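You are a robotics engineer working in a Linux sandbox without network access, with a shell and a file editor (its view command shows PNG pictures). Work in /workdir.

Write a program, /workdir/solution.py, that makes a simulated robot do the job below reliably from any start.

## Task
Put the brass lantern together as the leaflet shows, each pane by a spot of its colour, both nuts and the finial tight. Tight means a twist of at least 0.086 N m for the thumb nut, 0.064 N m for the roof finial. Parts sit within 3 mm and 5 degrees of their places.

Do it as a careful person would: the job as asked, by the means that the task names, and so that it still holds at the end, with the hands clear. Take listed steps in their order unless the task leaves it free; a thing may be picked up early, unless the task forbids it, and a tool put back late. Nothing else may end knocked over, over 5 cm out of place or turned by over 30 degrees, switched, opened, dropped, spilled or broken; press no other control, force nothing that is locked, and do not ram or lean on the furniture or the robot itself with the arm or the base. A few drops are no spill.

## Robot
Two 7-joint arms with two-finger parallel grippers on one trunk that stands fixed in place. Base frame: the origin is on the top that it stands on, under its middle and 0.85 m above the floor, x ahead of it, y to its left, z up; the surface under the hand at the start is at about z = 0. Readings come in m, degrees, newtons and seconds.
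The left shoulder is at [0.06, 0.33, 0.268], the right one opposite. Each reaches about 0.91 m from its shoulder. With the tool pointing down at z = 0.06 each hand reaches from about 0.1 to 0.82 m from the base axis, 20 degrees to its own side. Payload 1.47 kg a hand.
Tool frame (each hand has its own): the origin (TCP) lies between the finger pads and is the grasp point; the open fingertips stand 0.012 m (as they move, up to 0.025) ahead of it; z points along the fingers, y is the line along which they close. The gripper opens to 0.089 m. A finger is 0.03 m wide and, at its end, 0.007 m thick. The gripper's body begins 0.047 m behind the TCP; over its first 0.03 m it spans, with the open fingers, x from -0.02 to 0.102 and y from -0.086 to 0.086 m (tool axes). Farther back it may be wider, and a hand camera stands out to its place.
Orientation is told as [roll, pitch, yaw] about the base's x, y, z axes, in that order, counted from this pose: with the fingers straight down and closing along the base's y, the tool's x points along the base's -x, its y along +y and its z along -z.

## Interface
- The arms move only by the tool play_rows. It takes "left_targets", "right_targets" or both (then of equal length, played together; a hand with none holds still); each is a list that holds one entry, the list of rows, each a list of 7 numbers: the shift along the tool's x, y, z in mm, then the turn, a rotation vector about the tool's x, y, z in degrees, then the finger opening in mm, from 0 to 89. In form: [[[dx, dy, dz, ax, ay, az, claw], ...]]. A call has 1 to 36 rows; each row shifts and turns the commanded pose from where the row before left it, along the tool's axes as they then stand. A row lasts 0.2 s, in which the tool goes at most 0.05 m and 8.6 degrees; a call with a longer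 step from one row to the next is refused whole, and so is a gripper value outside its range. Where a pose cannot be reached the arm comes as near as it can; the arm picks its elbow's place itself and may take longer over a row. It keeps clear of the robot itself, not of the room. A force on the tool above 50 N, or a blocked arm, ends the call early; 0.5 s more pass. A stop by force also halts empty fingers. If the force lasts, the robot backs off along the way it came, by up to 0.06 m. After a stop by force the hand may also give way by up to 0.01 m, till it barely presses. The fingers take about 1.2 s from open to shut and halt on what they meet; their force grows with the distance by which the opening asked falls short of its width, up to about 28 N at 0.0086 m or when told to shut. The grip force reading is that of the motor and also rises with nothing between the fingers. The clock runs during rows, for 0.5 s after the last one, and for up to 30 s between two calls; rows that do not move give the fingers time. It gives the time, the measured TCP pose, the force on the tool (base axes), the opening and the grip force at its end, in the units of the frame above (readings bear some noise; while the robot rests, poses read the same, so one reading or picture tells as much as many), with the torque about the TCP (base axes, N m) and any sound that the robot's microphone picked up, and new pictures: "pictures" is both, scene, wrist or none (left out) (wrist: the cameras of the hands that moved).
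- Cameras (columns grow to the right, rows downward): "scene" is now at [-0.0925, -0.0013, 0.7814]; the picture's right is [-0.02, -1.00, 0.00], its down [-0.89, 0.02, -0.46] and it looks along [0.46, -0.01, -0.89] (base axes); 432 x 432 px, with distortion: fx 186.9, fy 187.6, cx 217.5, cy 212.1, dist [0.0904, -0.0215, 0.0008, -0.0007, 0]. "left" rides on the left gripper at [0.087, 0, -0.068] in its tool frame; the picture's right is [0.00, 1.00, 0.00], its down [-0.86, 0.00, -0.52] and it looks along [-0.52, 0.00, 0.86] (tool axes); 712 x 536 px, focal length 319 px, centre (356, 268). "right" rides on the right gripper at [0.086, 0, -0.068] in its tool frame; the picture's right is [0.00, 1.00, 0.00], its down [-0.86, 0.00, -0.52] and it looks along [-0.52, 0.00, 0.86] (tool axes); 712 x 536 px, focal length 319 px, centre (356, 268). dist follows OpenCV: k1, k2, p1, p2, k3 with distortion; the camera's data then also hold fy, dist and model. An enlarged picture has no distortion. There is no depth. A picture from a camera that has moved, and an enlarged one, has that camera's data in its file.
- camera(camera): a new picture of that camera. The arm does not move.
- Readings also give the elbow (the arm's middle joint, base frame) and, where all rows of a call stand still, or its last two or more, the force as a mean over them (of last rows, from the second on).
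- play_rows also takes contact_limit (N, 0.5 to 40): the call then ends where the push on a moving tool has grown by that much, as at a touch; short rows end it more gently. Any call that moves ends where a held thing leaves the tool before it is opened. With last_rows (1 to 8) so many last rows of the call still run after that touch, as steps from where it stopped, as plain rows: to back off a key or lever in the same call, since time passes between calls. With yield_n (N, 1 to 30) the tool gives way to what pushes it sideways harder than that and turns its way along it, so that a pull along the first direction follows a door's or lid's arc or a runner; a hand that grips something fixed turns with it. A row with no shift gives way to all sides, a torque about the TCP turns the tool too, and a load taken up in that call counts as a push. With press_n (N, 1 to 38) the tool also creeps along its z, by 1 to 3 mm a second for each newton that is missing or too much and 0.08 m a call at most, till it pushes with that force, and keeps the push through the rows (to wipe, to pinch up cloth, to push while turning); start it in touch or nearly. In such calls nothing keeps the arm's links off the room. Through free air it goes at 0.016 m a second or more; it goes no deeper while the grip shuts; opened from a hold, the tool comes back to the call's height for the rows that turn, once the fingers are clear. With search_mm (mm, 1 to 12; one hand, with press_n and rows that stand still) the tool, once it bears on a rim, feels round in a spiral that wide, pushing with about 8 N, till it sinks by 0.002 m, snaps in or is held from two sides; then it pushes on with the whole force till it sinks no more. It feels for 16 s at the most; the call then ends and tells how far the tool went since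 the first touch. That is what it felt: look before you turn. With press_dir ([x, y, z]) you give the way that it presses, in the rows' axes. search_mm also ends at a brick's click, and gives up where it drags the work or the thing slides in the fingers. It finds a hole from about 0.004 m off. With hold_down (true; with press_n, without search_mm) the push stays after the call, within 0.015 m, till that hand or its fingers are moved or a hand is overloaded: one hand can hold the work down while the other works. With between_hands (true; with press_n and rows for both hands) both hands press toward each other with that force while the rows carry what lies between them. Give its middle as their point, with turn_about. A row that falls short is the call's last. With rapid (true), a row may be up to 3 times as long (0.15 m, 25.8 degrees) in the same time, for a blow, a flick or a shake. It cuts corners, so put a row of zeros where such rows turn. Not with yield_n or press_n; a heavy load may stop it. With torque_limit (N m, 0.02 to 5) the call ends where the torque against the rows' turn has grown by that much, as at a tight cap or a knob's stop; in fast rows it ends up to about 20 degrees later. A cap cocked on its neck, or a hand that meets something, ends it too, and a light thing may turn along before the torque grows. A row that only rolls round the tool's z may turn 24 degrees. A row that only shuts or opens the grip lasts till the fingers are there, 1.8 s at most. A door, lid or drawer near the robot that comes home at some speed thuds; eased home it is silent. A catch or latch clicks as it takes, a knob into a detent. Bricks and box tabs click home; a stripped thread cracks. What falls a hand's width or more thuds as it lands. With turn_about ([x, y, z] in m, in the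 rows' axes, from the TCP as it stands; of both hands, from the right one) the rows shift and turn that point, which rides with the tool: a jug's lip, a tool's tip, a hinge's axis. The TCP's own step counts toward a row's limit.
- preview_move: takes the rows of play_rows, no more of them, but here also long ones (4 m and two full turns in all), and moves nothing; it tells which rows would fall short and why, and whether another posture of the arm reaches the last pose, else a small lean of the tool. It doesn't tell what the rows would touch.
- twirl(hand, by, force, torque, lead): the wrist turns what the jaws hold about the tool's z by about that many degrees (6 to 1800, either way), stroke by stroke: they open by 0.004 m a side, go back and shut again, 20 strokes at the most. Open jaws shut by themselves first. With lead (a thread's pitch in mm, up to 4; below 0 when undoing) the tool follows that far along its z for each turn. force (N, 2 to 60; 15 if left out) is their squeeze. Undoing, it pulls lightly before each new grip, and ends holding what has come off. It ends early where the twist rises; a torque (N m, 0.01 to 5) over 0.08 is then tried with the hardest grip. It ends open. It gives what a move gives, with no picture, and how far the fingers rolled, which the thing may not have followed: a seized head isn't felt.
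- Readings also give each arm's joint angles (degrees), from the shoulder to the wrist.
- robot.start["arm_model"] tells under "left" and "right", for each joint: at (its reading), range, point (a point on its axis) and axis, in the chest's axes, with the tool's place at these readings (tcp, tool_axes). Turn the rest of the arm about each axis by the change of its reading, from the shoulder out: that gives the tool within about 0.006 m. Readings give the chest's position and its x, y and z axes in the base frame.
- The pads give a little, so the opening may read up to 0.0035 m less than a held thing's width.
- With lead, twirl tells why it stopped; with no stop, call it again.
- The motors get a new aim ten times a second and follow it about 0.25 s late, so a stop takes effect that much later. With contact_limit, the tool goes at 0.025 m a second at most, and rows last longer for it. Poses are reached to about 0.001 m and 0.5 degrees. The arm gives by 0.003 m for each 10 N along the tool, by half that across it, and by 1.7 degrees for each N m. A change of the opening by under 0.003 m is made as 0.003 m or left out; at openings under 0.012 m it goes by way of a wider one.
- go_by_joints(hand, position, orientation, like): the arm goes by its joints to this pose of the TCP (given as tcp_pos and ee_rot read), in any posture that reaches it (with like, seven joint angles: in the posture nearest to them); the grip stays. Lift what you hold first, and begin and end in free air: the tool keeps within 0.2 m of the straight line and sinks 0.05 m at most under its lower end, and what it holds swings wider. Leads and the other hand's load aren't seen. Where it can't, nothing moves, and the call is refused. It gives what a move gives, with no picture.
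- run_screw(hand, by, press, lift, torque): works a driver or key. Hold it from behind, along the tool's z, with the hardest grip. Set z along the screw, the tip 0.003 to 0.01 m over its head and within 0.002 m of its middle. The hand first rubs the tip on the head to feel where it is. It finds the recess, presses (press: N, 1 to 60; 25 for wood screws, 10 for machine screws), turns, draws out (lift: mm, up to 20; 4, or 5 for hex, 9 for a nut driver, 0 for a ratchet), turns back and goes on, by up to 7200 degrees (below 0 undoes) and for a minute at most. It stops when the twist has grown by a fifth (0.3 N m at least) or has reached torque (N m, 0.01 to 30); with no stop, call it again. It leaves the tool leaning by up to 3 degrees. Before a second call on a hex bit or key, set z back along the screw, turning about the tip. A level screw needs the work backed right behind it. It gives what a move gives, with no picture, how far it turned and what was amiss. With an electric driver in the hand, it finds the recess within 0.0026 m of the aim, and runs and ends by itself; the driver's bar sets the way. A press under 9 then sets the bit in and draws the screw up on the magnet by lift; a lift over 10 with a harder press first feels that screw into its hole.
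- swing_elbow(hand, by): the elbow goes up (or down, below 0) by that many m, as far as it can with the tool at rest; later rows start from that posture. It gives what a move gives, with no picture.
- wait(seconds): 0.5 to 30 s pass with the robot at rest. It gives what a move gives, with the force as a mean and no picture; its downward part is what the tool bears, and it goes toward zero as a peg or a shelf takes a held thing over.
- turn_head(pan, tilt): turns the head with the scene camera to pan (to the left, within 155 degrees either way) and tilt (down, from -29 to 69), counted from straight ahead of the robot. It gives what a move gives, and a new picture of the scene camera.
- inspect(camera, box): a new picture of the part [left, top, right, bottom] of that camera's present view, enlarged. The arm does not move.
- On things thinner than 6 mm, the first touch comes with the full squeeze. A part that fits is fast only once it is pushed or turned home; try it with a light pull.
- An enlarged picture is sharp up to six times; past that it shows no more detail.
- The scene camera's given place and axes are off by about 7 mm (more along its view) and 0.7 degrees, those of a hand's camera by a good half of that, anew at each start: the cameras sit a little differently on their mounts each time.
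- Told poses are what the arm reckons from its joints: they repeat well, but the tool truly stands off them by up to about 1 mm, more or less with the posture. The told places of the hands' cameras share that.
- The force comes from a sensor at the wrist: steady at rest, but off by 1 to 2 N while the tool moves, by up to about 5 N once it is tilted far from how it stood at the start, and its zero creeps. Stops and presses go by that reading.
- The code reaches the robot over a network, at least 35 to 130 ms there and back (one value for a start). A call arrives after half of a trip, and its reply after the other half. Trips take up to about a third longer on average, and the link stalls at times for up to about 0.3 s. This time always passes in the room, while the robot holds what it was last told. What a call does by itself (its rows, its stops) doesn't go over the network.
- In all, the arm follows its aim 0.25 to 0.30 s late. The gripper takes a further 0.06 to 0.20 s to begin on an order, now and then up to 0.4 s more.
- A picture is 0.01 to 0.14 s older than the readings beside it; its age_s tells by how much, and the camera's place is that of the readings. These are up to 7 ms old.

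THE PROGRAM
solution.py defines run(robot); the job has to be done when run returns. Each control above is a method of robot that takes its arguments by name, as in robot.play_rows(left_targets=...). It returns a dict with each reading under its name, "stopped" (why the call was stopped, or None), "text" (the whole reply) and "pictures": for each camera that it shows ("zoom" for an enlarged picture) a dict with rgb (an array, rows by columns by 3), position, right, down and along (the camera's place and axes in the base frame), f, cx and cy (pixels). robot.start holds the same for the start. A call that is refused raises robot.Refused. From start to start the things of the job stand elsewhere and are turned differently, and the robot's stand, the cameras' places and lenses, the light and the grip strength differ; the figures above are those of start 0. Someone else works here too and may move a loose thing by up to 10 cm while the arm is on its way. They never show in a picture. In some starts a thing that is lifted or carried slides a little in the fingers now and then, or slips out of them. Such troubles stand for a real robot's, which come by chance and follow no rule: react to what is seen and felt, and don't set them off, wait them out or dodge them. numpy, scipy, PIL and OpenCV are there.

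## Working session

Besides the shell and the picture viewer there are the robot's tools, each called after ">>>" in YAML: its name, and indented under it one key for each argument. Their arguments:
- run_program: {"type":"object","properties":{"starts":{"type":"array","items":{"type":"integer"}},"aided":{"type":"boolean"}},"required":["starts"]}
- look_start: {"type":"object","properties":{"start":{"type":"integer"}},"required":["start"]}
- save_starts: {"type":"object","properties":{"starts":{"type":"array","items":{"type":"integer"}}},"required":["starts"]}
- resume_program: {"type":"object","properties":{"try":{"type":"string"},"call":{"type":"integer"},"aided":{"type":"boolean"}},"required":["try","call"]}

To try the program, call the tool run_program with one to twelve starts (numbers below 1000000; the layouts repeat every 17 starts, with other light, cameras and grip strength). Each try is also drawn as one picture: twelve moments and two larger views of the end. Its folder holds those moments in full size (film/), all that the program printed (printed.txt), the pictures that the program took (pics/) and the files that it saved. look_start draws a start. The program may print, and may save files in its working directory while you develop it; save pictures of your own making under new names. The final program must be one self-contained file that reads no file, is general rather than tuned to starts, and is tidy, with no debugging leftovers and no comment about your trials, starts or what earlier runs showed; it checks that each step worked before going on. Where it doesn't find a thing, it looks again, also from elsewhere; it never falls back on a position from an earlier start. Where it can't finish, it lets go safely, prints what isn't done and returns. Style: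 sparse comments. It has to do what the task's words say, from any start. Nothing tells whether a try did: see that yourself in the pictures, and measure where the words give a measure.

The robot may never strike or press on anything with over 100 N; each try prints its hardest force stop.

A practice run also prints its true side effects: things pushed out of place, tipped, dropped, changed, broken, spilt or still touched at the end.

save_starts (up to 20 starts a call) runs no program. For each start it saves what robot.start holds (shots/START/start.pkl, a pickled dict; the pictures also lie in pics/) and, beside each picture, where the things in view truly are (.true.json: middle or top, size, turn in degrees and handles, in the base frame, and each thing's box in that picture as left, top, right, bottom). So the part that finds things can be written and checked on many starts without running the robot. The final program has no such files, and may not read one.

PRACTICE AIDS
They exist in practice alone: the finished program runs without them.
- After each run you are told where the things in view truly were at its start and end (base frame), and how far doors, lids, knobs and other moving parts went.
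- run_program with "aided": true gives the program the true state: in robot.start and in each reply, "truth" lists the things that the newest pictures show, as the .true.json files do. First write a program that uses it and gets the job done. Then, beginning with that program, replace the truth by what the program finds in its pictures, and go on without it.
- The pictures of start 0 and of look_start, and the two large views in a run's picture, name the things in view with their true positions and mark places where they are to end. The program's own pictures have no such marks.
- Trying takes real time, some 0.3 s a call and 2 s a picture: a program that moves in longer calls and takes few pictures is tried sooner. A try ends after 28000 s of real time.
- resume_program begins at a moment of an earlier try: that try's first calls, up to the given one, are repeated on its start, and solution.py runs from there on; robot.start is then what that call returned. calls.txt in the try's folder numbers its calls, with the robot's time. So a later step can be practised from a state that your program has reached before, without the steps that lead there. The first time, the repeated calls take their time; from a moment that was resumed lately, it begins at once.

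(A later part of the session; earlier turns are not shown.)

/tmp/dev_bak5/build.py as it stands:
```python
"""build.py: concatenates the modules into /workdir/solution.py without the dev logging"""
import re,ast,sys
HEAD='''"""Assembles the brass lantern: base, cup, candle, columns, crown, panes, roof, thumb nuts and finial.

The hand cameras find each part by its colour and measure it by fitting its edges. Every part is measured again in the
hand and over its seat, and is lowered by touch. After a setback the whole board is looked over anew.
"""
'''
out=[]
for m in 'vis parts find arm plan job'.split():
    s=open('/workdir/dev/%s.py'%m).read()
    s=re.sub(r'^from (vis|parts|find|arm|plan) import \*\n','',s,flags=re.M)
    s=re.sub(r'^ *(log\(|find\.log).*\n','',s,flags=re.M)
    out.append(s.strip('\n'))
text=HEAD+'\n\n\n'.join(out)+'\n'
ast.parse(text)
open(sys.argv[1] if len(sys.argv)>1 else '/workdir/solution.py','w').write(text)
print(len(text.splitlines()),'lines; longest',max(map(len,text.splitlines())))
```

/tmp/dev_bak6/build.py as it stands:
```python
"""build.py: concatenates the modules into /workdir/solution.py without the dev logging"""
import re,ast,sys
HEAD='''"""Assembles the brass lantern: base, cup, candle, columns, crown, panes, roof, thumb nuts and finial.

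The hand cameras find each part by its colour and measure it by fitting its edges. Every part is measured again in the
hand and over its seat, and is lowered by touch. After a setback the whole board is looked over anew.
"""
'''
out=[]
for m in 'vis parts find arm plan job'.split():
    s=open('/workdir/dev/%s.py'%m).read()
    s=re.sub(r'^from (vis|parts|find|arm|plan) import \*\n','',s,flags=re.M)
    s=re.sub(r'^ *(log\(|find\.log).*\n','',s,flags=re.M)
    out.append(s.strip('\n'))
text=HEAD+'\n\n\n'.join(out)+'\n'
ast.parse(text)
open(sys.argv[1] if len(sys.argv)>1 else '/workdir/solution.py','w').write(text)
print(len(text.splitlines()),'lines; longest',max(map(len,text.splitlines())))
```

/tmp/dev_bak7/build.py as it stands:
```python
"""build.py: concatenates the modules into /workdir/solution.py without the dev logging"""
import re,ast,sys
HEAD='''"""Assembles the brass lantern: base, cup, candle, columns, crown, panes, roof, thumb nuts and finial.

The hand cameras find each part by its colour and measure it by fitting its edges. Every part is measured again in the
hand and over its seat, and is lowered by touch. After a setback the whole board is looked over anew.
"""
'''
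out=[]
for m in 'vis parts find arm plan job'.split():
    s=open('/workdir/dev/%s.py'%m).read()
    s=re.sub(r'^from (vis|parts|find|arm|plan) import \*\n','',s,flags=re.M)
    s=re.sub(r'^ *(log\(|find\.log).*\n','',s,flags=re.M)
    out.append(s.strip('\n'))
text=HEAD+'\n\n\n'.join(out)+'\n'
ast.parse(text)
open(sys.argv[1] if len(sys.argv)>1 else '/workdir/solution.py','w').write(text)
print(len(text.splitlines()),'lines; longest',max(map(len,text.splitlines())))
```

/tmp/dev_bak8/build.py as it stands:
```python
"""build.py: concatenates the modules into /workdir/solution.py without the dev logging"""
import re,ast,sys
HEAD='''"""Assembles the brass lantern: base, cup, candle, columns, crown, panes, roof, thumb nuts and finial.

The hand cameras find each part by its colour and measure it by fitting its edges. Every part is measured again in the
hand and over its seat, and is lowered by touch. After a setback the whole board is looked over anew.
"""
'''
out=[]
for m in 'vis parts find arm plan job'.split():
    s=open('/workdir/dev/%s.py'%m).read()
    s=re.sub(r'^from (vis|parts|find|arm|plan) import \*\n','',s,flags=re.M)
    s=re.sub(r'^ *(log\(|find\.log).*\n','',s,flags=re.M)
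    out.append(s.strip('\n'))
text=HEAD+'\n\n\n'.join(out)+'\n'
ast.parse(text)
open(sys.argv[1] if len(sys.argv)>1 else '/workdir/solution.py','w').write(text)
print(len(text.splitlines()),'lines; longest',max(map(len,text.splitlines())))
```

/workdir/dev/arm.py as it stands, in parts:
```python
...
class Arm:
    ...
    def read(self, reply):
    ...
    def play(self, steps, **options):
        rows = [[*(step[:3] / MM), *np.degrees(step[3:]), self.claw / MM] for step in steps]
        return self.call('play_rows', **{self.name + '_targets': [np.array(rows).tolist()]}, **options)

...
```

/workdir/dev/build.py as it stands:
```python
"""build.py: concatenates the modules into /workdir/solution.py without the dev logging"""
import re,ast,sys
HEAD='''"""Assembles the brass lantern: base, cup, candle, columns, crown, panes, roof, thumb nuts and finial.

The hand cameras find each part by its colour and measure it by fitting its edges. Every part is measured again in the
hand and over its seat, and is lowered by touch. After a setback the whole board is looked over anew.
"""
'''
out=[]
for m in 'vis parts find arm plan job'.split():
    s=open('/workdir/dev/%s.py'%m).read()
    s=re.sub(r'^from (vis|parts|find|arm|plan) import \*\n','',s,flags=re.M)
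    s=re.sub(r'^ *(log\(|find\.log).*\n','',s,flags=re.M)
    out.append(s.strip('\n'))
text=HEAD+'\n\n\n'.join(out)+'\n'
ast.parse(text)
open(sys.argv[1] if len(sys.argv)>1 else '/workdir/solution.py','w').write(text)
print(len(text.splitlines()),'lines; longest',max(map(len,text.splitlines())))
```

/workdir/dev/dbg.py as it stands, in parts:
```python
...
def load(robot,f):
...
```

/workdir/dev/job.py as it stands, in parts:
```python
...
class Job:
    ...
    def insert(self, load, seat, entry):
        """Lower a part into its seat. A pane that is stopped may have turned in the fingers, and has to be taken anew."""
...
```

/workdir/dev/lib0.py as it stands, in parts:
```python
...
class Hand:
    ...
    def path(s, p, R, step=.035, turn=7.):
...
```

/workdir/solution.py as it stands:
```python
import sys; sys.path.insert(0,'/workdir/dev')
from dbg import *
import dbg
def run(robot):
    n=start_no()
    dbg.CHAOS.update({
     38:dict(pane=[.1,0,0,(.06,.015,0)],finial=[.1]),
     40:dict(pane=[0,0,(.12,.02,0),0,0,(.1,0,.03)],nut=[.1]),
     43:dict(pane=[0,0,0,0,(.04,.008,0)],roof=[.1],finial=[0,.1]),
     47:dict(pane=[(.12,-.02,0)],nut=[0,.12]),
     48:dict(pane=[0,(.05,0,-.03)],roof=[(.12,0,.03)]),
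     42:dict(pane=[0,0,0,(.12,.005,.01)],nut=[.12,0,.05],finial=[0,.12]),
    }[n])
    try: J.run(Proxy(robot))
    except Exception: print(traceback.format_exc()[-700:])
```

```bash
cd /workdir/dev; cat vis.py; cat t_why.py t_plan.py ed.py mont.py
```

```text
import collections
import contextlib
import functools
import heapq
import itertools

import cv2
import numpy as np
from scipy.linalg import block_diag
from scipy.optimize import least_squares, minimize
from scipy.spatial import cKDTree
from scipy.spatial.transform import Rotation

MM = 1e-3
UP = np.array([0., 0., 1.])
DOWN = np.diag([-1., 1., -1.])


# ---------------------------------------------------------------- geometry

def unit(v):
    v = np.asarray(v, float)
    return v / (np.linalg.norm(v, axis=-1, keepdims=True) + 1e-12)


def turn(axis, degrees):
    return Rotation.from_rotvec(unit(axis) * np.radians(degrees)).as_matrix()


def frame(R=np.eye(3), p=(0, 0, 0)):
    T = np.eye(4)
    T[:3, :3], T[:3, 3] = R, p
    return T


def shift(x=0., y=0., z=0.):
    return frame(p=(x, y, z))


def spin(degrees):
    return frame(turn(UP, degrees))


def inv(T):
    return frame(T[:3, :3].T, -T[:3, :3].T @ T[:3, 3])


def apply(T, points):
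    return np.asarray(points, float) @ T[:3, :3].T + T[:3, 3]


def twist(v):
    return frame(Rotation.from_rotvec(v[3:]).as_matrix(), v[:3])


def untwist(T):
    return np.r_[T[:3, 3], Rotation.from_matrix(T[:3, :3]).as_rotvec()]


def heading(v):
    return np.degrees(np.arctan2(v[1], v[0]))


def bearing(degrees):
    return turn(UP, degrees)[:, 0]


def wrap(degrees):
    return (degrees + 180) % 360 - 180


def angle(a, b):
    return np.degrees(np.arccos(np.clip(unit(a) @ unit(b), -1, 1)))


def apart(A, B):
    """Distance and angle between two poses."""
    step = untwist(inv(A) @ B)
    return np.linalg.norm(step[:3]), np.degrees(np.linalg.norm(step[3:]))


def near(A, B, distance, degrees=180):
    off, turned = apart(A, B)
    return off < distance and turned <= degrees


def align(a, b):
    """The shortest rotation that takes direction a to direction b."""
    axis = np.cross(a, b)
    return turn(axis if np.linalg.norm(axis) > 1e-9 else np.cross(a, [.8, .6, 0]), angle(a, b))


def tool_axes(yaw, pitch=0., roll=0.):
    return Rotation.from_euler('xyz', [roll, pitch, yaw], degrees=True).as_matrix() @ DOWN


def spread(mm, degrees):
    """Standard deviations of a pose along and about its own axes."""
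    return np.r_[np.broadcast_to(mm, 3) * MM, np.radians(np.broadcast_to(degrees, 3))]


# ---------------------------------------------------------------- shapes (mm)

def lathe(profile, sides=20):
    """Solid of revolution from (radius, height) pairs, foot first."""
    a = np.arange(sides) * 2 * np.pi / sides
    points = np.array([(r * np.cos(t), r * np.sin(t), z) for r, z in profile for t in a])
    faces = [list(range(sides))[::-1], list(range(len(points) - sides, len(points)))]
    for k, i in itertools.product(range(0, len(points) - sides, sides), range(sides)):
        j = (i + 1) % sides
        faces.append([k + i, k + j, k + sides + j, k + sides + i])
    return points * MM, faces


def box(x, y, z):
    points = [(x[i], y[j], h) for h in z for i, j in ((0, 0), (1, 0), (1, 1), (0, 1))]
    return np.array(points) * MM, lathe([(1, 0), (1, 1)], 4)[1]


def circle(radius, z, sides=20):
    return lathe([(radius, z)], sides)[0], []


def placed(solid, T):
    return apply(T, solid[0]), solid[1]


class Shape:
    """Solids and painted rings, with the edges that a camera can see of them."""

    def __init__(self, *solids):
        self.solids = solids
        ends, normals, triangles = [], [], []
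        for points, faces in solids:
            if not faces:
                ends += list(zip(points, np.roll(points, 1, 0)))
                normals += [(UP, -UP)] * len(points)
            beside = {}
            for face in faces:
                corners = points[face]
                normal = unit(np.cross(corners - corners[0], np.roll(corners, -1, 0) - corners[0]).sum(0) * 1e6)
                triangles += [corners[[0, i, i + 1]] for i in range(1, len(face) - 1)]
                for pair in zip(face, face[1:] + face[:1]):
                    beside.setdefault(tuple(sorted(pair)), []).append(normal)
            ends += [points[list(pair)] for pair in beside]
            normals += list(beside.values())
        self.ends, self.normals, self.triangles = np.array(ends), np.array(normals), np.array(triangles)
        self.crease = (self.normals[:, 0] * self.normals[:, 1]).sum(1) < .8
        self.points = np.vstack([points for points, _ in solids])
        a, b, c = self.triangles.transpose(1, 0, 2)
        area = np.linalg.norm(np.cross(b - a, c - a), axis=1)
        random = np.random.default_rng(0)
        count = int(area.sum() / (2 * MM) ** 2) + 1
        cloud = np.einsum('ij,ijk->ik', random.dirichlet(np.ones(3), count),
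                          self.triangles[random.choice(len(area), count, p=area / area.sum())])
        cloud = np.vstack([self.points, cloud])
        self.cloud = cloud[np.unique((cloud / (4 * MM)).round(), axis=0, return_index=True)[1]]


def hidden(eye, points, triangles):
    a, b, c = (triangles - eye).transpose(1, 0, 2)
    volume = (a * np.cross(b, c)).sum(1)
    front = volume < -1e-14
    a, b, c, volume = a[front], b[front], c[front], volume[front, None]
    rays = (points - eye).astype(np.float32)
    u, v, w = (rays @ (np.cross(p, q) / volume).T.astype(np.float32) for p, q in ((b, c), (c, a), (a, b)))
    beyond = 1 + .5 * MM / np.linalg.norm(rays, axis=1, keepdims=True)
    return ((np.minimum(np.minimum(u, v), w) >= 0) & (u + v + w > beyond)).any(1)


# ---------------------------------------------------------------- pictures

def camera_pose(picture):
    axes = np.transpose([picture['right'], picture['down'], picture['along']])
    return frame(Rotation.from_matrix(axes).as_matrix(), picture['position'])


class View:
    """A picture with its camera pose and the (shape, pose) pairs that block its sight."""

    def __init__(self, picture, mount=np.eye(4), blockers=()):
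        self.told = camera_pose(picture)
        self.pose = self.told @ mount
        self.f, self.centre = picture['f'], np.array([picture['cx'], picture['cy']]) - .5
        self.rgb = np.asarray(picture['rgb'])
        self.size = np.array(self.rgb.shape[1::-1])
        self.blockers = blockers
        smooth = cv2.GaussianBlur(self.rgb.astype(np.float32), (0, 0), 1.)
        light = cv2.GaussianBlur(smooth, (0, 0), 2.5) + 25
        dx, dy = (cv2.Scharr(smooth, -1, *d) / (32 * light) for d in ((1, 0), (0, 1)))
        dx, dy = (np.dstack([g.mean(2), g[..., 0] - g[..., 1], 1.5 * (g[..., 1] - g[..., 2])]) for g in (dx, dy))
        self.tensor = np.dstack([(dx * dx).sum(2), (dx * dy).sum(2), (dy * dy).sum(2)])
        self.noise = max(2.5 * np.sqrt(np.median(self.tensor[..., 0] + self.tensor[..., 2])), .012)

    @property
    def eye(self):
        return self.pose[:3, 3]

    def project(self, points):
        p = apply(inv(self.pose), points)
        return p[..., :2] / np.maximum(p[..., 2:], MM) * self.f + self.centre

    def ground(self, pixels, z):
        p = (np.asarray(pixels, float) - self.centre) / self.f
        rays = np.concatenate([p, np.ones_like(p[..., :1])], -1) @ self.pose[:3, :3].T
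        return self.eye + rays * (z - self.eye[2]) / np.minimum(rays[..., 2:], -.05)

    def pixel_size(self, point):
        return max(apply(inv(self.pose), point)[2], .02) / self.f

    def shows(self, points, margin=2):
        pixels = self.project(points)
        return ((pixels > margin) & (pixels < self.size - 1 - margin)).all(-1)

    def outline(self, shape, T, count=700, others=()):
        """Points on the visible edges, and the strokes that they stand for, in the shape's own frame."""
        eye = apply(inv(T), self.eye)
        facing = ((eye - shape.ends[:, :1]) * shape.normals).sum(2) > 0
        ends = shape.ends[(facing[:, 0] != facing[:, 1]) | shape.crease & facing.any(1)]
        pixels = self.project(apply(T, ends)).clip(-self.size, 2 * self.size)
        length = np.r_[0, np.cumsum(np.linalg.norm(pixels[:, 1] - pixels[:, 0], axis=1) + 1e-9)]
        step = max(length[-1] / count, 2.)
        index, part = np.divmod(np.interp(np.arange(step / 2, length[-1], step), length, np.arange(len(length))), 1)
        ends = ends[index.astype(int)]
        points = ends[:, 0] + part[:, None] * (ends[:, 1] - ends[:, 0])
        world = apply(T, points)
        keep = self.shows(world, 4)
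        blockers = np.vstack([apply(P, s.triangles) for s, P in ((shape, T), *self.blockers, *others)])
        keep[keep] = ~hidden(self.eye, world[keep], blockers)
        return points[keep], unit(ends[keep, 1] - ends[keep, 0]) * step * self.pixel_size(T[:3, 3])

    def across(self, points, strokes):
        pixels = self.project(points)
        along = unit(self.project(points + strokes) - pixels)
        return pixels, along[:, ::-1] * [1, -1]

    def strength(self, pixels, normals):
        """Contrast across edges with these normals, in units of the picture's noise."""
        at = pixels.astype(np.float32)
        xx, xy, yy = cv2.remap(self.tensor, at[..., 0], at[..., 1], cv2.INTER_LINEAR).transpose(2, 0, 1)
        x, y = normals[..., 0], normals[..., 1]
        across = xx * x * x + 2 * xy * x * y + yy * y * y
        return np.sqrt(np.maximum(across - 3 * (xx + yy - across), 0)) / self.noise

    def edges(self, pixels, normals, reach):
        """Offsets of the picture's edges along each normal, and how clear each is."""
        steps = np.arange(-reach - 1, reach + 2.)
        g = self.strength(pixels[:, None] + steps[:, None] * normals[:, None], normals[:, None])
        left, mid, right = g[:, :-2], g[:, 1:-1], g[:, 2:]
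        peak = (mid > left) & (mid >= right)
        offsets = steps[1:-1] + peak * (right - left) / (2 * (2 * mid - left - right).clip(1e-6))
        return offsets, peak * mid ** 2 / (mid ** 2 + 2)


Fit = collections.namedtuple('Fit', 'pose share merit')


def fit(shape, T, views, prior, reach=4 * MM, others=(), pivot=np.eye(4), level=None, count=500):
    """Pose near T at which the shape's edges meet the pictures' edges, the share of them that do, and a merit.

    The merit is the length of the edges that are borne out, less a charge for all of them.
    `prior` is the spread of T in the frame `pivot`; `level` gives the height of the ground that the shape rests on.
    Each view may be off by a small slip of its own, most of all in depth.
    """
    R, expected = pivot[:3, :3].T, T
    slack = [np.block([[R, R @ np.cross(np.eye(3), pivot[:3, 3]).T], [0 * R, R]]) / prior[:, None]]
    for view in views:
        ray = (T[:3, 3] - view.eye) * .12 * MM / np.ptp(shape.points, axis=0).mean() * 2
        slack.append(np.linalg.inv(np.linalg.cholesky((.3 * MM) ** 2 * np.eye(3) + np.outer(ray, ray))))
    slips, stiffness = np.zeros((len(views), 3)), block_diag(*slack)
    for scale in (1, .4, .15, 0):
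        found, lengths = [], []
        for k, view in enumerate(views):
            P, pixel = shift(*slips[k]) @ T, view.pixel_size(T[:3, 3])
            points, strokes = view.outline(shape, P, count, others)
            if len(points) > 10:
                fine = max(.12 * MM / pixel, .8)
                width = max(reach * scale / pixel, 2.5 * fine)
                pixels, normals = view.across(apply(P, points), strokes @ T[:3, :3].T)
                edges = view.edges(pixels, normals, int(1.5 * width) + 1)
                found.append((k, points, pixels, normals, width, fine, *edges))
                lengths.append(np.linalg.norm(strokes, axis=1))
        if not found:
            return Fit(T, 0., -1.)
        for narrow in (.7, .6, .5, .4, .35, .3):
            strain = np.r_[untwist(inv(expected @ pivot) @ T @ pivot) / prior,
                           np.concatenate([s @ slip for s, slip in zip(slack[1:], slips)])]
            H, g, hits = stiffness.T @ stiffness, -stiffness.T @ strain, []
            for k, points, pixels, normals, width, fine, offsets, clear in found:
                view, sigma = views[k], max(width * narrow, fine)
                C = inv(view.pose) @ shift(*slips[k]) @ T
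                p = apply(C, points)
                gap = offsets - ((p[:, :2] / p[:, 2:] * view.f + view.centre - pixels) * normals).sum(1)[:, None]
                odds = clear * np.exp(-.5 * (gap / sigma) ** 2)
                share = odds / (odds.sum(1, keepdims=True) + .15)
                d = np.c_[normals, -(normals * p[:, :2]).sum(1) / p[:, 2]] * view.f / p[:, 2:] @ C[:3, :3]
                J = np.c_[d, np.cross(points, d), np.kron(np.eye(len(views))[k], d @ T[:3, :3].T)]
                trust = min(1, 60 / len(points)) / sigma ** 2
                H += trust * (J.T * share.sum(1)) @ J
                g += trust * J.T @ (share * gap).sum(1)
                hits.append((clear * np.exp(-.5 * (gap / (1.5 * fine)) ** 2)).max(1))
            if level is not None:
                world = apply(T, shape.cloud)
                ground = level(world)
                gaps = ground - world[:, 2]
                sigma = .5 * MM + .15 * np.ptp(ground) + .2 * abs(gaps.max())
                J = np.r_[T[2, :3], np.cross(shape.cloud[gaps > gaps.max() - MM].mean(0), T[2, :3])] / sigma
                H[:6, :6] += np.outer(J, J)
                g[:6] += J * gaps.max() / sigma
            step = np.linalg.solve(H, g)
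            T, slips = T @ twist(step[:6]), slips + step[6:].reshape(-1, 3)
    hits = np.concatenate(hits)
    return Fit(T, hits.mean(), (hits - .35) @ np.concatenate(lengths))


def best(fits):
    return max(fits, key=lambda f: f.merit)
"""t_why.py LAYOUT: runs the offline plan to the first setback, pickles the state to /tmp/fail_L.pkl"""
import sys
L=sys.argv[1:]; sys.argv=sys.argv[:1]
from t_plan import *
import dbg
def detail(pl,arm,T):
    low=arm.solve(T)
    if low is None: return 'nolow'
    def rm(T,j):
        links=arm.links(j); far,aside=pl.beyond(links); hand=apply(T,hand_shape(60).points)
        own=np.linalg.norm(np.c_[(hand-arm.shoulder)[:,:2],np.maximum(.2-hand[:,2],0)],axis=1)
        d=dict(gr=(links[:,2]-np.interp(aside,[0,.05],[BOARD_TOP,CLUTTER])).min()-LINK,ob=pl.tree.query(links)[0].min()-LINK,far=(np.interp(links[:,2],[.17,.27],[.065,FAR_LIMIT])-far).min()-LINK,
          oth=arm.others.query(arm.links(j))[0].min()-LINK-.11,own=own.min()-.08,oh=arm.others.query(hand)[0].min()-.1,j4=(j[3]-.7)/10,j4b=(3.05-j[3])/8)
        return ','.join('%s%.0f'%(k,v*1e3) for k,v in d.items() if v<0)
    back=T@shift(z=-STANDOFF); mid=arm.solve(back,low)
    s='L:'+rm(T,low)
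    if mid is None: return s+' nomid'
    s+=' M:'+rm(back,mid)
    for P,j in ((T,low),(back,mid)):
        w=arm.way_up(P,j,pl.height)
        if not w:
            Q=shift(z=max(pl.height-P[2,3],0))@P; h=arm.solve(Q,j); s+=' noup(%s)'%('ik' if h is None else rm(Q,h))
        else: s+=' U:'+rm(*w)
    return s+' =%.1f'%pl.reach(arm,T)[0]
def why(job,part,gs,pose=None):
    pl=job.planner(part); pose=part.pose if pose is None else pose
    for g in gs:
        T=pose@g.pose
        corners=np.vstack([apply(T,hand_shape(round(w/MM)).points) for w in (g.width,g.opening)])
        print(g.slope,T[:3,2].round(2),'yaw%.0f'%heading(-T[:3,0]),'gr%.1f obs%.1f ft%.0f far%.0f hc%.1f'%(1e3*(corners[:,2]-pl.board.level(corners,0)).min(),1e3*clearance(T,g.opening,pl.obstacles),1e3*clearance(T,g.opening,pl.feet)-60,1e3*pl.beyond(corners)[0].max(),pl.hand_cost(T,g.width,g.opening)),[detail(pl,a,T) for a in job.arms])
if __name__=='__main__':
  J.PATIENCE=1
  for f in L:
    job=load(Fake(),'states/state%04d.pkl'%int(f)); job.parts=[p for p in job.parts if p.pose is not None]
    job.assemble(); dbg.ST['calls']=9000+int(f); 
    import os; os.chdir('/tmp'); dbg.save(job); os.chdir('/workdir/dev')
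    print([ (p.kind.name,p.pose[:3,3],p.pose[:3,2]) for p in job.unfinished()][:3], job.board.pose[:2,3], job.board.half, job.base.pose[:3,3])
from dbg import *
import job as J
from job import *
del print
class Fake:
    Refused=Exception; start=None
OUT=[]
def lg(*a,**k):
    if a[0]=='plan seat':
        if VERB or a[-1]>1 or a[-3]>9: OUT.append('%s:%s%s$%.0f'%(a[1],a[2][0],'/%.0f'%a[-1] if a[-1]>1 else '',a[-3]))
    elif a[0]=='plan move': OUT.append('MOVE(%s %s %s z%.2f->%.0f,%.0f %s $%.0f)'%(a[1],a[2][0],a[3],a[4][2],*a[5][:2]*1e3,'up' if abs(a[6][2])>.7 else 'lie',a[7]))
    elif a[0]=='plan base': OUT.append('BASE(%s %.0f,%.0f)'%(a[1][0],*a[2][:2]*1e3))
builtins.log=lg; VERB=0
LAST=[0]
def pick(self,arm,part,grasp,views=()): self.busy=arm; LAST[0]=grasp; return Load(arm,part,grasp)
def insert(self,load,seat,entry): p=load.part; p.seat=seat; p.pose=self.base.pose@seat; p.tight=True
def set_down(self,load,goal):
    part=load.part
    if .8 < goal[2, 2] < .999 and part.kind.lean: goal = self.board.rest(part.kind, align(goal[:3, 2], UP) @ goal[:3, :3], goal[:2, 3])
    part.pose = canonical(part.kind, goal)
Job.pick=pick; Job.insert=Job.screw_on=insert; Job.set_down=set_down; Job.examine=lambda s,p:[]; Job.sight_lantern=Job.search=Job.overview=lambda *a:None
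J.PATIENCE=4
for f in sys.argv[1:]:
    job=load(Fake(),'states/state%04d.pkl'%int(f) if f.isdigit() else f); OUT.clear(); t=time.process_time()
    job.parts=[p for p in job.parts if p.pose is not None]
    job.assemble(); print(f,'%.0fs'%(time.process_time()-t),' '.join(OUT),[p.kind.name for p in job.unfinished()] or '',flush=True)
def sub(f,a,b):
    s=open(f).read(); assert s.count(a)==1,(f,a[:60],s.count(a)); open(f,'w').write(s.replace(a,b))
def between(f,a,z,b):
    s=open(f).read(); assert s.count(a)==1,(f,a[:60],s.count(a)); i=s.index(a); j=s.index(z,i) if z else len(s); open(f,'w').write(s[:i]+b+s[j:])
import sys, numpy as np
from PIL import Image, ImageDraw
def mont(files, out, cols=2, w=712):
    ims=[Image.open(f).convert('RGB') if isinstance(f,str) else Image.fromarray(f) for f in files]
    ims=[i.resize((w,int(i.height*w/i.width)),Image.LANCZOS) if i.width!=w else i for i in ims]
    h=max(i.height for i in ims); rows=(len(ims)+cols-1)//cols
    M=Image.new('RGB',(w*cols,h*rows))
    for k,i in enumerate(ims):
        M.paste(i,(k%cols*w,k//cols*h))
        if isinstance(files[k],str): ImageDraw.Draw(M).text((k%cols*w+3,k//cols*h+3),'/'.join(files[k].split('/')[-1:])[:-4],fill=(0,255,255))
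    M.save(out)
if __name__=='__main__':
    mont(sys.argv[3:],'/workdir/pics/a.png',int(sys.argv[1]),int(sys.argv[2]))
```

```bash
cd /workdir/dev; cp -r /workdir/dev /tmp/dev_bak9; python build.py; python -m pyflakes /workdir/solution.py 2>&1 | head; grep -n "log(" /workdir/solution.py | head
```

```text
1805 lines; longest 148
python3.13: No module named pyflakes
442:    log = np.log(view.rgb[::3, ::3].reshape(-1, 3) + 4.)
443:    log = log[(log[:, 1] > np.log(70)) & (log.max(1) < np.log(245))]
452:    r, g, b = (np.log(rgb + 4) - white.astype(np.float32)).transpose(2, 0, 1)
```

>>> run_program:
  starts: [53,58,63,61]

```text
start 53: the program ran to its end; ended at 1744 s after 826 calls; force stops 0; side effects: none; picture: runs/037_start53/film.png
truly, at the start (base frame, m): lantern base middle [0.292, 0.015, 0.075], turned -90.0 degrees; candle cup middle [0.212, 0.14, 0.024], turned -90.0 degrees; short candle middle [0.325, 0.379, 0.037], turned -147.0 degrees; lantern column middle [0.207, 0.345, 0.05], turned -90.0 degrees; lantern column middle [0.207, 0.3, 0.05], turned -90.0 degrees; lantern column middle [0.207, 0.255, 0.05], turned -90.0 degrees; lantern column middle [0.257, 0.345, 0.05], turned -90.0 degrees; lantern column middle [0.257, 0.3, 0.05], turned -90.0 degrees; lantern column middle [0.257, 0.255, 0.05], turned -90.0 degrees; slotted crown middle [0.332, 0.19, 0.024], turned -90.0 degrees; red pane middle [0.198, -0.195, 0.059], turned -90.0 degrees; green pane middle [0.238, -0.12, 0.059], turned -90.0 degrees; blue pane middle [0.278, -0.195, 0.059], turned -90.0 degrees; red pane middle [0.278, -0.12, 0.059], turned -90.0 degrees; green pane middle [0.238, -0.195, 0.059], turned -90.0 degrees; blue pane middle [0.198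, -0.12, 0.059], turned -90.0 degrees
truly, at the end (base frame, m): lantern base middle [0.292, 0.015, 0.075], turned -90.0 degrees; short candle middle [0.292, 0.014, 0.057], turned -114.0 degrees; lantern column middle [0.235, 0.048, 0.065], turned -138.0 degrees; lantern column middle [0.234, -0.018, 0.065], turned -131.0 degrees; slotted crown middle [0.292, 0.015, 0.107], turned -90.0 degrees; red pane middle [0.236, 0.015, 0.075], turned 90.0 degrees; lantern roof middle [0.292, 0.015, 0.148], turned 90.0 degrees; thumb nut middle [0.292, -0.051, 0.138], turned 75.0 degrees; thumb nut middle [0.292, 0.081, 0.138], turned -57.0 degrees; roof finial middle [0.117, -0.238, 0.015], turned 94.0 degrees; lantern board middle [0.292, 0.015, 0.013], turned -90.0 degrees; orange half middle [0.295, -0.525, 0.019], turned 84.0 degrees; orange half middle [0.38, -0.524, 0.019], turned 88.0 degrees; orange half middle [0.293, -0.609, 0.019], turned 85.0 degrees; orange half middle [0.378, -0.609, 0.019], turned 82.0 degrees
setback: the arm fell short
setback: the hand cannot get clear
setback: the hand cannot get clear
setback: the hand cannot get clear
setback: the hand cannot get clear
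setback: the hand cannot get clear
setback: the hand cannot get clear
setback: the hand cannot get clear
setback: the hand cannot get clear
setback: the hand cannot get clear
setback: the hand cannot get clear
setback: the hand cannot get clear
setback: the hand cannot get clear
setback: the hand cannot get clear
setback: the hand cannot get clear
setback: the hand cannot get clear
setback: the hand cannot get clear
setback: the hand cannot get clear
setback: the hand cannot get clear
setback: the hand cannot get clear
setback: the hand cannot get clear
setback: the hand cannot get clear
setback: the hand cannot get clear
setback: the hand cannot get clear
setback: the hand cannot get clear
setback: the hand cannot get clear
setback: the hand cannot get clear
setback: the hand cannot get clear
setback: the hand cannot get clear
setback: the hand cannot get clear
setback: the hand cannot get clear
setback: the hand cannot get clear
not done: finial

start 58: the program ran to its end; ended at 2330 s after 950 calls; force stops 0; side effects: none; picture: runs/037_start58/film.png
truly, at the start (base frame, m): lantern base middle [0.406, 0.01, 0.075], turned -90.0 degrees; candle cup middle [0.271, -0.025, 0.024], turned -130.0 degrees; short candle middle [0.31, 0.311, 0.037], turned 43.0 degrees; lantern column middle [0.202, 0.35, 0.05], turned -90.0 degrees; lantern column middle [0.203, 0.305, 0.05], turned -90.0 degrees; lantern column middle [0.203, 0.26, 0.05], turned -90.0 degrees; lantern column middle [0.252, 0.35, 0.05], turned -90.0 degrees; lantern column middle [0.253, 0.305, 0.05], turned -90.0 degrees; lantern column middle [0.253, 0.26, 0.05], turned -90.0 degrees; slotted crown middle [0.328, 0.195, 0.024], turned -90.0 degrees; red pane middle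 [0.195, -0.19, 0.059], turned -90.0 degrees; green pane middle [0.235, -0.115, 0.059], turned -90.0 degrees; blue pane middle [0.275, -0.19, 0.059], turned -90.0 degrees; red pane middle [0.275, -0.115, 0.059], turned -90.0 degrees; green pane middle [0.235, -0.19, 0.059], turned -90.0 degrees; blue pane middle [0.195, -0.115, 0.059], turned -90.0 degrees
truly, at the end (base frame, m): lantern base middle [0.291, 0.013, 0.075], turned -89.0 degrees; short candle middle [0.292, 0.012, 0.057], turned 99.0 degrees; lantern column middle [0.232, 0.044, 0.065], turned -130.0 degrees; lantern column middle [0.235, -0.022, 0.065], turned 37.0 degrees; slotted crown middle [0.291, 0.013, 0.107], turned -89.0 degrees; red pane middle [0.233, 0.013, 0.075], turned -89.0 degrees; lantern roof middle [0.292, 0.013, 0.148], turned 91.0 degrees; thumb nut middle [0.292, -0.053, 0.138], turned -19.0 degrees; thumb nut middle [0.289, 0.079, 0.138], turned -50.0 degrees; roof finial middle [0.292, 0.013, 0.198], turned -76.0 degrees
setback: the part slipped out of the fingers
setback: the part slipped out of the fingers
setback: the part slipped out of the fingers
the lantern is together

start 63: the program ran to its end; ended at 1938 s after 747 calls; force stops 0; side effects: none; picture: runs/037_start63/film.png
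truly, at the start (base frame, m): lantern base middle [0.404, -0.09, 0.075], turned -172.0 degrees; candle cup middle [0.23, -0.131, 0.024], turned -44.0 degrees; short candle middle [0.316, 0.213, 0.037], turned 175.0 degrees; lantern column middle [0.207, 0.245, 0.05], turned -90.0 degrees; lantern column middle [0.207, 0.2, 0.05], turned -90.0 degrees; lantern column middle [0.207, 0.155, 0.05], turned -90.0 degrees; lantern column middle [0.257, 0.245, 0.05], turned -90.0 degrees; lantern column middle [0.257, 0.2, 0.05], turned -90.0 degrees; lantern column middle [0.257, 0.155, 0.05], turned -90.0 degrees; slotted crown middle [0.332, 0.09, 0.024], turned -90.0 degrees; red pane middle [0.198, -0.295, 0.059], turned -90.0 degrees; green pane middle [0.238, -0.22, 0.059], turned -90.0 degrees; blue pane middle [0.278, -0.295, 0.059], turned -90.0 degrees; red pane middle [0.278, -0.22, 0.059], turned -90.0 degrees; green pane middle [0.238, -0.295, 0.059], turned -90.0 degrees; blue pane middle [0.198, -0.22, 0.059], turned -90.0 degrees
truly, at the end (base frame, m): lantern base middle [0.291, -0.088, 0.075], turned -170.0 degrees; short candle middle [0.293, -0.089, 0.057], turned -29.0 degrees; lantern column middle [0.227, -0.1, 0.065], turned 22.0 degrees; lantern column middle [0.268, -0.151, 0.065], turned 17.0 degrees; lantern column middle [0.25, -0.037, 0.065], turned 130.0 degrees; lantern column middle [0.314, -0.027, 0.065], turned -110.0 degrees; slotted crown middle [0.292, -0.088, 0.107], turned -170.0 degrees; green pane middle [0.237, -0.069, 0.075], turned -110.0 degrees; blue pane middle [0.248, -0.125, 0.075], turned 130.0 degrees; red pane middle [0.282, -0.032, 0.075], turned 10.0 degrees; lantern roof middle [0.292, -0.087, 0.148], turned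 -170.0 degrees; thumb nut middle [0.357, -0.077, 0.138], turned 11.0 degrees; thumb nut middle [0.226, -0.1, 0.138], turned 98.0 degrees; roof finial middle [0.292, -0.087, 0.198], turned 171.0 degrees
the lantern is together

start 61: the program ran to its end; ended at 1917 s after 753 calls; force stops 0; side effects: none; picture: runs/037_start61/film.png
truly, at the start (base frame, m): lantern base middle [0.233, 0.006, 0.075], turned -14.0 degrees; candle cup middle [0.212, 0.14, 0.024], turned -90.0 degrees; short candle middle [0.212, 0.2, 0.037], turned -90.0 degrees; lantern column middle [0.207, 0.345, 0.05], turned -90.0 degrees; lantern column middle [0.207, 0.3, 0.05], turned -90.0 degrees; lantern column middle [0.207, 0.255, 0.05], turned -90.0 degrees; lantern column middle [0.257, 0.345, 0.05], turned -90.0 degrees; lantern column middle [0.257, 0.3, 0.05], turned -90.0 degrees; lantern column middle [0.257, 0.255, 0.05], turned -90.0 degrees; slotted crown middle [0.332, 0.19, 0.024], turned -90.0 degrees; red pane middle [0.198, -0.195, 0.059], turned -90.0 degrees; green pane middle [0.238, -0.12, 0.059], turned -90.0 degrees; blue pane middle [0.278, -0.195, 0.059], turned -90.0 degrees; red pane middle [0.278, -0.12, 0.059], turned -90.0 degrees; green pane middle [0.238, -0.195, 0.059], turned -90.0 degrees; blue pane middle [0.198, -0.12, 0.059], turned -90.0 degrees
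truly, at the end (base frame, m): lantern base middle [0.294, 0.006, 0.075], turned -15.0 degrees; lantern column middle [0.23, 0.024, 0.065], turned -171.0 degrees; lantern column middle [0.247, -0.041, 0.065], turned 21.0 degrees; slotted crown middle [0.294, 0.007, 0.107], turned -74.0 degrees; green pane middle [0.253, 0.047, 0.075], turned 45.0 degrees; blue pane middle [0.239, -0.008, 0.075], turned -75.0 degrees; lantern roof middle [0.294, 0.007, 0.148], turned -14.0 degrees; thumb nut middle [0.23, 0.023, 0.138], turned 102.0 degrees; thumb nut middle [0.358, -0.01, 0.138], turned -99.0 degrees; roof finial middle [0.294, 0.007, 0.198], turned 125.0 degrees
setback: the green pane does not go in
setback: the nut is not tight
the lantern is together
```

```bash
cd /workdir/runs/037_start53; ls | head -20; wc -l calls.txt; sed -n '600,700p' calls.txt | cut -c1-220 | tail -70
```

```text
calls.txt
film
film.png
pics
printed.txt
solution.py
826 calls.txt
631 1579.3 s play_rows
632 1580.3 s play_rows
633 1581.2 s play_rows
634 1582.0 s play_rows
635 1582.9 s play_rows
636 1583.7 s play_rows
637 1584.5 s play_rows
638 1585.4 s play_rows
639 1586.7 s play_rows
640 1587.9 s play_rows
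641 1588.8 s play_rows
642 1589.6 s play_rows
643 1590.5 s play_rows
644 1591.3 s play_rows
645 1592.1 s play_rows
646 1593.0 s play_rows
647 1593.8 s play_rows
648 1594.7 s play_rows
649 1595.5 s play_rows
650 1596.3 s play_rows
651 1597.2 s play_rows
652 1598.0 s play_rows
653 1598.8 s play_rows
654 1599.7 s play_rows
655 1600.5 s play_rows
656 1601.4 s play_rows
657 1602.2 s play_rows
658 1603.1 s play_rows
659 1603.9 s play_rows
660 1604.7 s play_rows
661 1605.6 s play_rows
662 1606.4 s play_rows
663 1607.3 s play_rows
664 1608.1 s play_rows
665 1609.0 s play_rows
666 1609.8 s play_rows
667 1610.6 s play_rows
668 1611.5 s play_rows
669 1612.3 s play_rows
670 1613.2 s play_rows
671 1614.0 s play_rows
672 1614.8 s play_rows
673 1615.7 s play_rows
674 1616.5 s play_rows
675 1617.4 s play_rows
676 1618.2 s play_rows
677 1619.0 s play_rows
678 1619.9 s play_rows
679 1620.7 s play_rows
680 1621.6 s play_rows
681 1622.4 s play_rows
682 1623.2 s play_rows
683 1624.1 s play_rows
684 1624.9 s play_rows
685 1625.8 s play_rows
686 1626.6 s play_rows
687 1627.5 s play_rows
688 1628.3 s play_rows
689 1629.1 s play_rows
690 1630.0 s play_rows
691 1630.8 s play_rows
692 1631.7 s play_rows
693 1632.5 s play_rows
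694 1633.3 s play_rows
695 1634.2 s play_rows
696 1635.0 s play_rows
697 1635.8 s play_rows
698 1636.7 s play_rows
699 1637.5 s play_rows
700 1638.4 s play_rows
```

View /workdir/runs/037_start53/film.png

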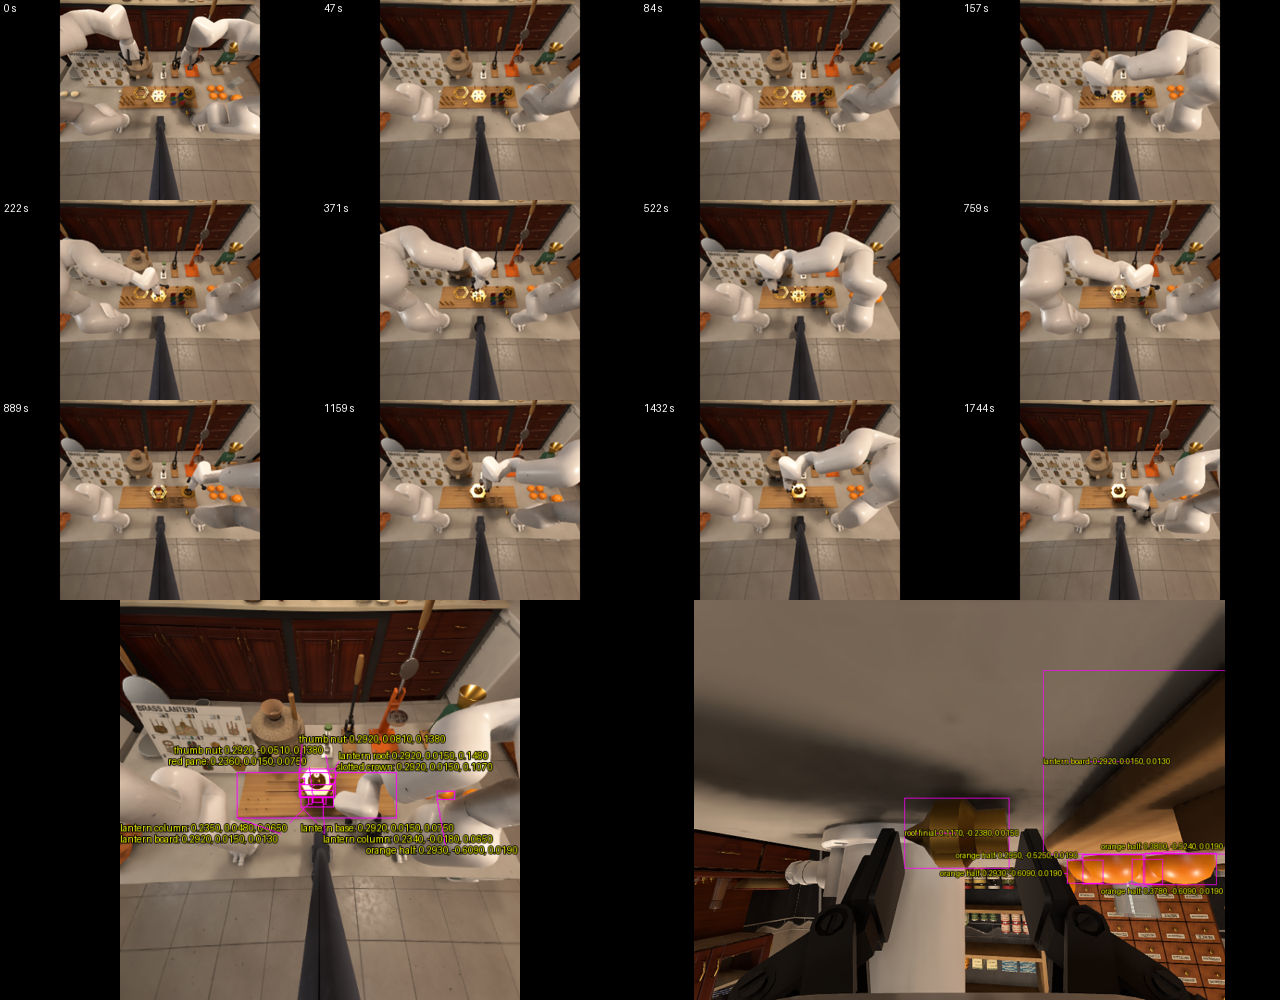

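```bash
cd /workdir/runs/037_start53; grep -n -v "play_rows" calls.txt | tail -12; sed -n '590,625p' calls.txt; ls pics | tail -5
```

```text
611:611 1492.9 s twirl
612:612 1537.8 s twirl
615:615 1540.3 s inspect
617:617 1543.8 s go_by_joints
618:618 1545.2 s go_by_joints
619:619 1546.5 s go_by_joints
620:620 1546.7 s inspect
621:621 1548.5 s go_by_joints
622:622 1548.6 s inspect
624:624 1563.1 s go_by_joints
625:625 1564.3 s go_by_joints
628:628 1573.2 s inspect
590 1339.8 s go_by_joints
591 1341.0 s go_by_joints
592 1347.7 s play_rows
593 1347.8 s inspect
594 1349.1 s play_rows
595 1351.7 s play_rows
596 1353.2 s play_rows
597 1354.4 s play_rows
598 1356.2 s play_rows
599 1358.5 s go_by_joints
600 1360.9 s go_by_joints
601 1363.7 s play_rows
602 1363.8 s inspect
603 1364.9 s play_rows
604 1365.0 s inspect
605 1365.3 s inspect
606 1366.9 s play_rows
607 1368.6 s play_rows
608 1369.8 s play_rows
609 1370.7 s play_rows
610 1432.3 s twirl
611 1492.9 s twirl
612 1537.8 s twirl
613 1538.6 s play_rows
614 1540.2 s play_rows
615 1540.3 s inspect
616 1542.2 s play_rows
617 1543.8 s go_by_joints
618 1545.2 s go_by_joints
619 1546.5 s go_by_joints
620 1546.7 s inspect
621 1548.5 s go_by_joints
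622 1548.6 s inspect
623 1561.9 s play_rows
624 1563.1 s go_by_joints
625 1564.3 s go_by_joints
680_zoom.png
682_zoom.json
682_zoom.png
688_zoom.json
688_zoom.png
```

>>> save_starts:
  starts: [53]

```text
shots/53: start.pkl, pics/000_scene.true.json, pics/000_right.true.json, pics/000_left.true.json
```

```bash
cd /workdir
cat > solution.py <<'EOT'
import sys; sys.path.insert(0,'/workdir/dev')
from dbg import *
from job import *
del print
def run(robot):
    now=robot.start; robot.start=pickle.load(open('/workdir/shots/53/start.pkl','rb'))
    arm=Arm(robot,'right'); arm.aim=np.eye(4)
    r=robot.wait(seconds=.5); arm.read(r); arm.claw=arm.width+.0013
    print(arm.pose, np.degrees(arm.joints), arm.width)
    pickle.dump((arm.pose,arm.joints,arm.width),open('st.pkl','wb'))
    for k in range(5):
        r=arm.play([np.array([0,0,.003,0,0,0])]*3)
        print(k,arm.pose[:3,3],np.degrees(arm.joints),r['stopped'],{k:v for k,v in r.items() if not k.startswith(('left','right','chest','head','text','pict','stopped'))})
    print(r['text'])
    for name,d in (('back',[0,0,-1]),('x',[1,0,0]),('-x',[-1,0,0]),('y',[0,1,0]),('-y',[0,-1,0])):
        p=robot.preview_move(right_targets=[[[*(np.array(d)*4.).tolist(),0,0,0,arm.claw*1000]]*8])
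        print(name,p['text'][:500])
EOT
```

```text
(no output)
```

>>> resume_program:
  try: "037_start53"
  call: 629

```text
start 53: the program ran to its end; ended at 1582 s after 11 calls; force stops 0; side effects: none; picture: runs/039_start53/film.png
truly, at the start (base frame, m): lantern base middle [0.292, 0.015, 0.075], turned -90.0 degrees; candle cup middle [0.212, 0.14, 0.024], turned -90.0 degrees; short candle middle [0.325, 0.379, 0.037], turned -147.0 degrees; lantern column middle [0.207, 0.345, 0.05], turned -90.0 degrees; lantern column middle [0.207, 0.3, 0.05], turned -90.0 degrees; lantern column middle [0.207, 0.255, 0.05], turned -90.0 degrees; lantern column middle [0.257, 0.345, 0.05], turned -90.0 degrees; lantern column middle [0.257, 0.3, 0.05], turned -90.0 degrees; lantern column middle [0.257, 0.255, 0.05], turned -90.0 degrees; slotted crown middle [0.332, 0.19, 0.024], turned -90.0 degrees; red pane middle [0.198, -0.195, 0.059], turned -90.0 degrees; green pane middle [0.238, -0.12, 0.059], turned -90.0 degrees; blue pane middle [0.278, -0.195, 0.059], turned -90.0 degrees; red pane middle [0.278, -0.12, 0.059], turned -90.0 degrees; green pane middle [0.238, -0.195, 0.059], turned -90.0 degrees; blue pane middle [0.198, -0.12, 0.059], turned -90.0 degrees
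truly, at the end (base frame, m): lantern base middle [0.292, 0.015, 0.075], turned -90.0 degrees; short candle middle [0.292, 0.014, 0.057], turned -114.0 degrees; lantern column middle [0.235, 0.048, 0.065], turned -138.0 degrees; lantern column middle [0.234, -0.018, 0.065], turned -131.0 degrees; slotted crown middle [0.292, 0.015, 0.107], turned -90.0 degrees; red pane middle [0.236, 0.015, 0.075], turned 90.0 degrees; lantern roof middle [0.292, 0.015, 0.148], turned 90.0 degrees; thumb nut middle [0.292, -0.051, 0.138], turned 75.0 degrees; thumb nut middle [0.292, 0.081, 0.138], turned -57.0 degrees; roof finial middle [0.119, -0.245, 0.015], turned 6.0 degrees; lantern board middle [0.292, 0.015, 0.013], turned -90.0 degrees; orange half middle [0.295, -0.525, 0.019], turned 84.0 degrees; orange half middle [0.38, -0.524, 0.019], turned 88.0 degrees; orange half middle [0.293, -0.609, 0.019], turned 85.0 degrees; orange half middle [0.378, -0.609, 0.019], turned 82.0 degrees
[[ 0.1251  0.9864 -0.1067  0.1219]
 [ 0.7558 -0.1644 -0.6339 -0.2199]
 [-0.6428 -0.0013 -0.766   0.0603]
 [ 0.      0.      0.      1.    ]] [ 66.6 -11.1   4.6 163.5  -5.7  67.3  -5.6] 0.0581
0 [ 0.121  -0.2261  0.053 ] [ 66.3 -10.5   4.5 164.8  -6.   65.5  -5.5] None {'t': 1577.0}
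1 [ 0.1202 -0.2319  0.0458] [ 66.1  -9.8   4.5 166.   -6.4  63.6  -5.4] None {'t': 1578.2}
2 [ 0.1201 -0.2373  0.0388] [ 65.7  -8.9   4.3 167.1  -7.   61.6  -5.2] None {'t': 1579.4}
3 [ 0.1188 -0.2425  0.0321] [ 65.4  -8.1   4.3 168.2  -7.4  59.6  -5. ] None {'t': 1580.7}
4 [ 0.1175 -0.2479  0.0263] [ 65.2  -7.4   4.3 169.2  -7.8  57.9  -4.7] None {'t': 1581.9}
t: 1581.9
left_tcp_pos: [-0.0617, 0.7799, 0.4687]
left_ee_rot: [0.0, -0.1, 160.0]
left_ft_force: [0.4, -0.1, -0.4]
left_moment: [0.03, 0.07, 0.04]
left_width: 0.0109
left_gripper_force: 0.1
left_joint angles: [-102.3, 4.9, -3.0, 70.7, 0.2, 104.3, -125.3]
left_elbow: [0.0408, 0.4049, 0.555]
right_tcp_pos: [0.1175, -0.2479, 0.0263]
right_ee_rot: [-0.1, -40.0, -99.5]
right_ft_force: [-1.3, 0.4, 2.3]
right_moment: [0.08, -0.08, 0.07]
right_width: 0.0581
right_gripper_force: 0.0
right_joint angles: [65.2, -7.4, 4.3, 169.2, -7.8, 57.9, -4.7]
right_elbow: [0.0619, -0.315, 0.565]
right joints allow a turn about the tool's z of: [30.0, 0.0]
chest position: [-0.0, 0.0, 0.268]
chest axes: [[1.0, 0.0, 0.0], [0.0, 1.0, 0.0], [0.0, 0.0, 1.0]]
head pan, tilt: [-0.5, 64.6]
back every row is in reach
x every row is in reach
-x right hand would fall short: row 2, 3, 4, 5, 6, 7, 8 (row 2: the arm would meet the robot's body; short by 0.004 m and 0.0 degrees; no clear posture reaches the last pose from here)
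y every row is in reach
-y every row is in reach
```

```bash
cd /workdir/runs/037_start53; sed -n '623,642p' calls.txt; ls /workdir/runs | tail -3; cat pics/688_zoom.json | head -c 600; ls pics | tail -12 | tr '\n' ' '
```

```text
623 1561.9 s play_rows
624 1563.1 s go_by_joints
625 1564.3 s go_by_joints
626 1572.1 s play_rows
627 1573.2 s play_rows
628 1573.2 s inspect
629 1574.6 s play_rows
630 1577.3 s play_rows
631 1579.3 s play_rows
632 1580.3 s play_rows
633 1581.2 s play_rows
634 1582.0 s play_rows
635 1582.9 s play_rows
636 1583.7 s play_rows
637 1584.5 s play_rows
638 1585.4 s play_rows
639 1586.7 s play_rows
640 1587.9 s play_rows
641 1588.8 s play_rows
642 1589.6 s play_rows
037_start61
037_start63
039_start53
{"position": [0.141, -0.1085, 0.0588], "right": [0.986, -0.1665, -0.0027], "down": [-0.0512, -0.3187, 0.9465], "along": [-0.1585, -0.9331, -0.3228], "f": 1435.1, "cx": 338.0, "cy": 279.3, "age_s": 0.032}662_zoom.json 662_zoom.png 663_zoom.json 663_zoom.png 675_zoom.json 675_zoom.png 680_zoom.json 680_zoom.png 682_zoom.json 682_zoom.png 688_zoom.json 688_zoom.png 
```

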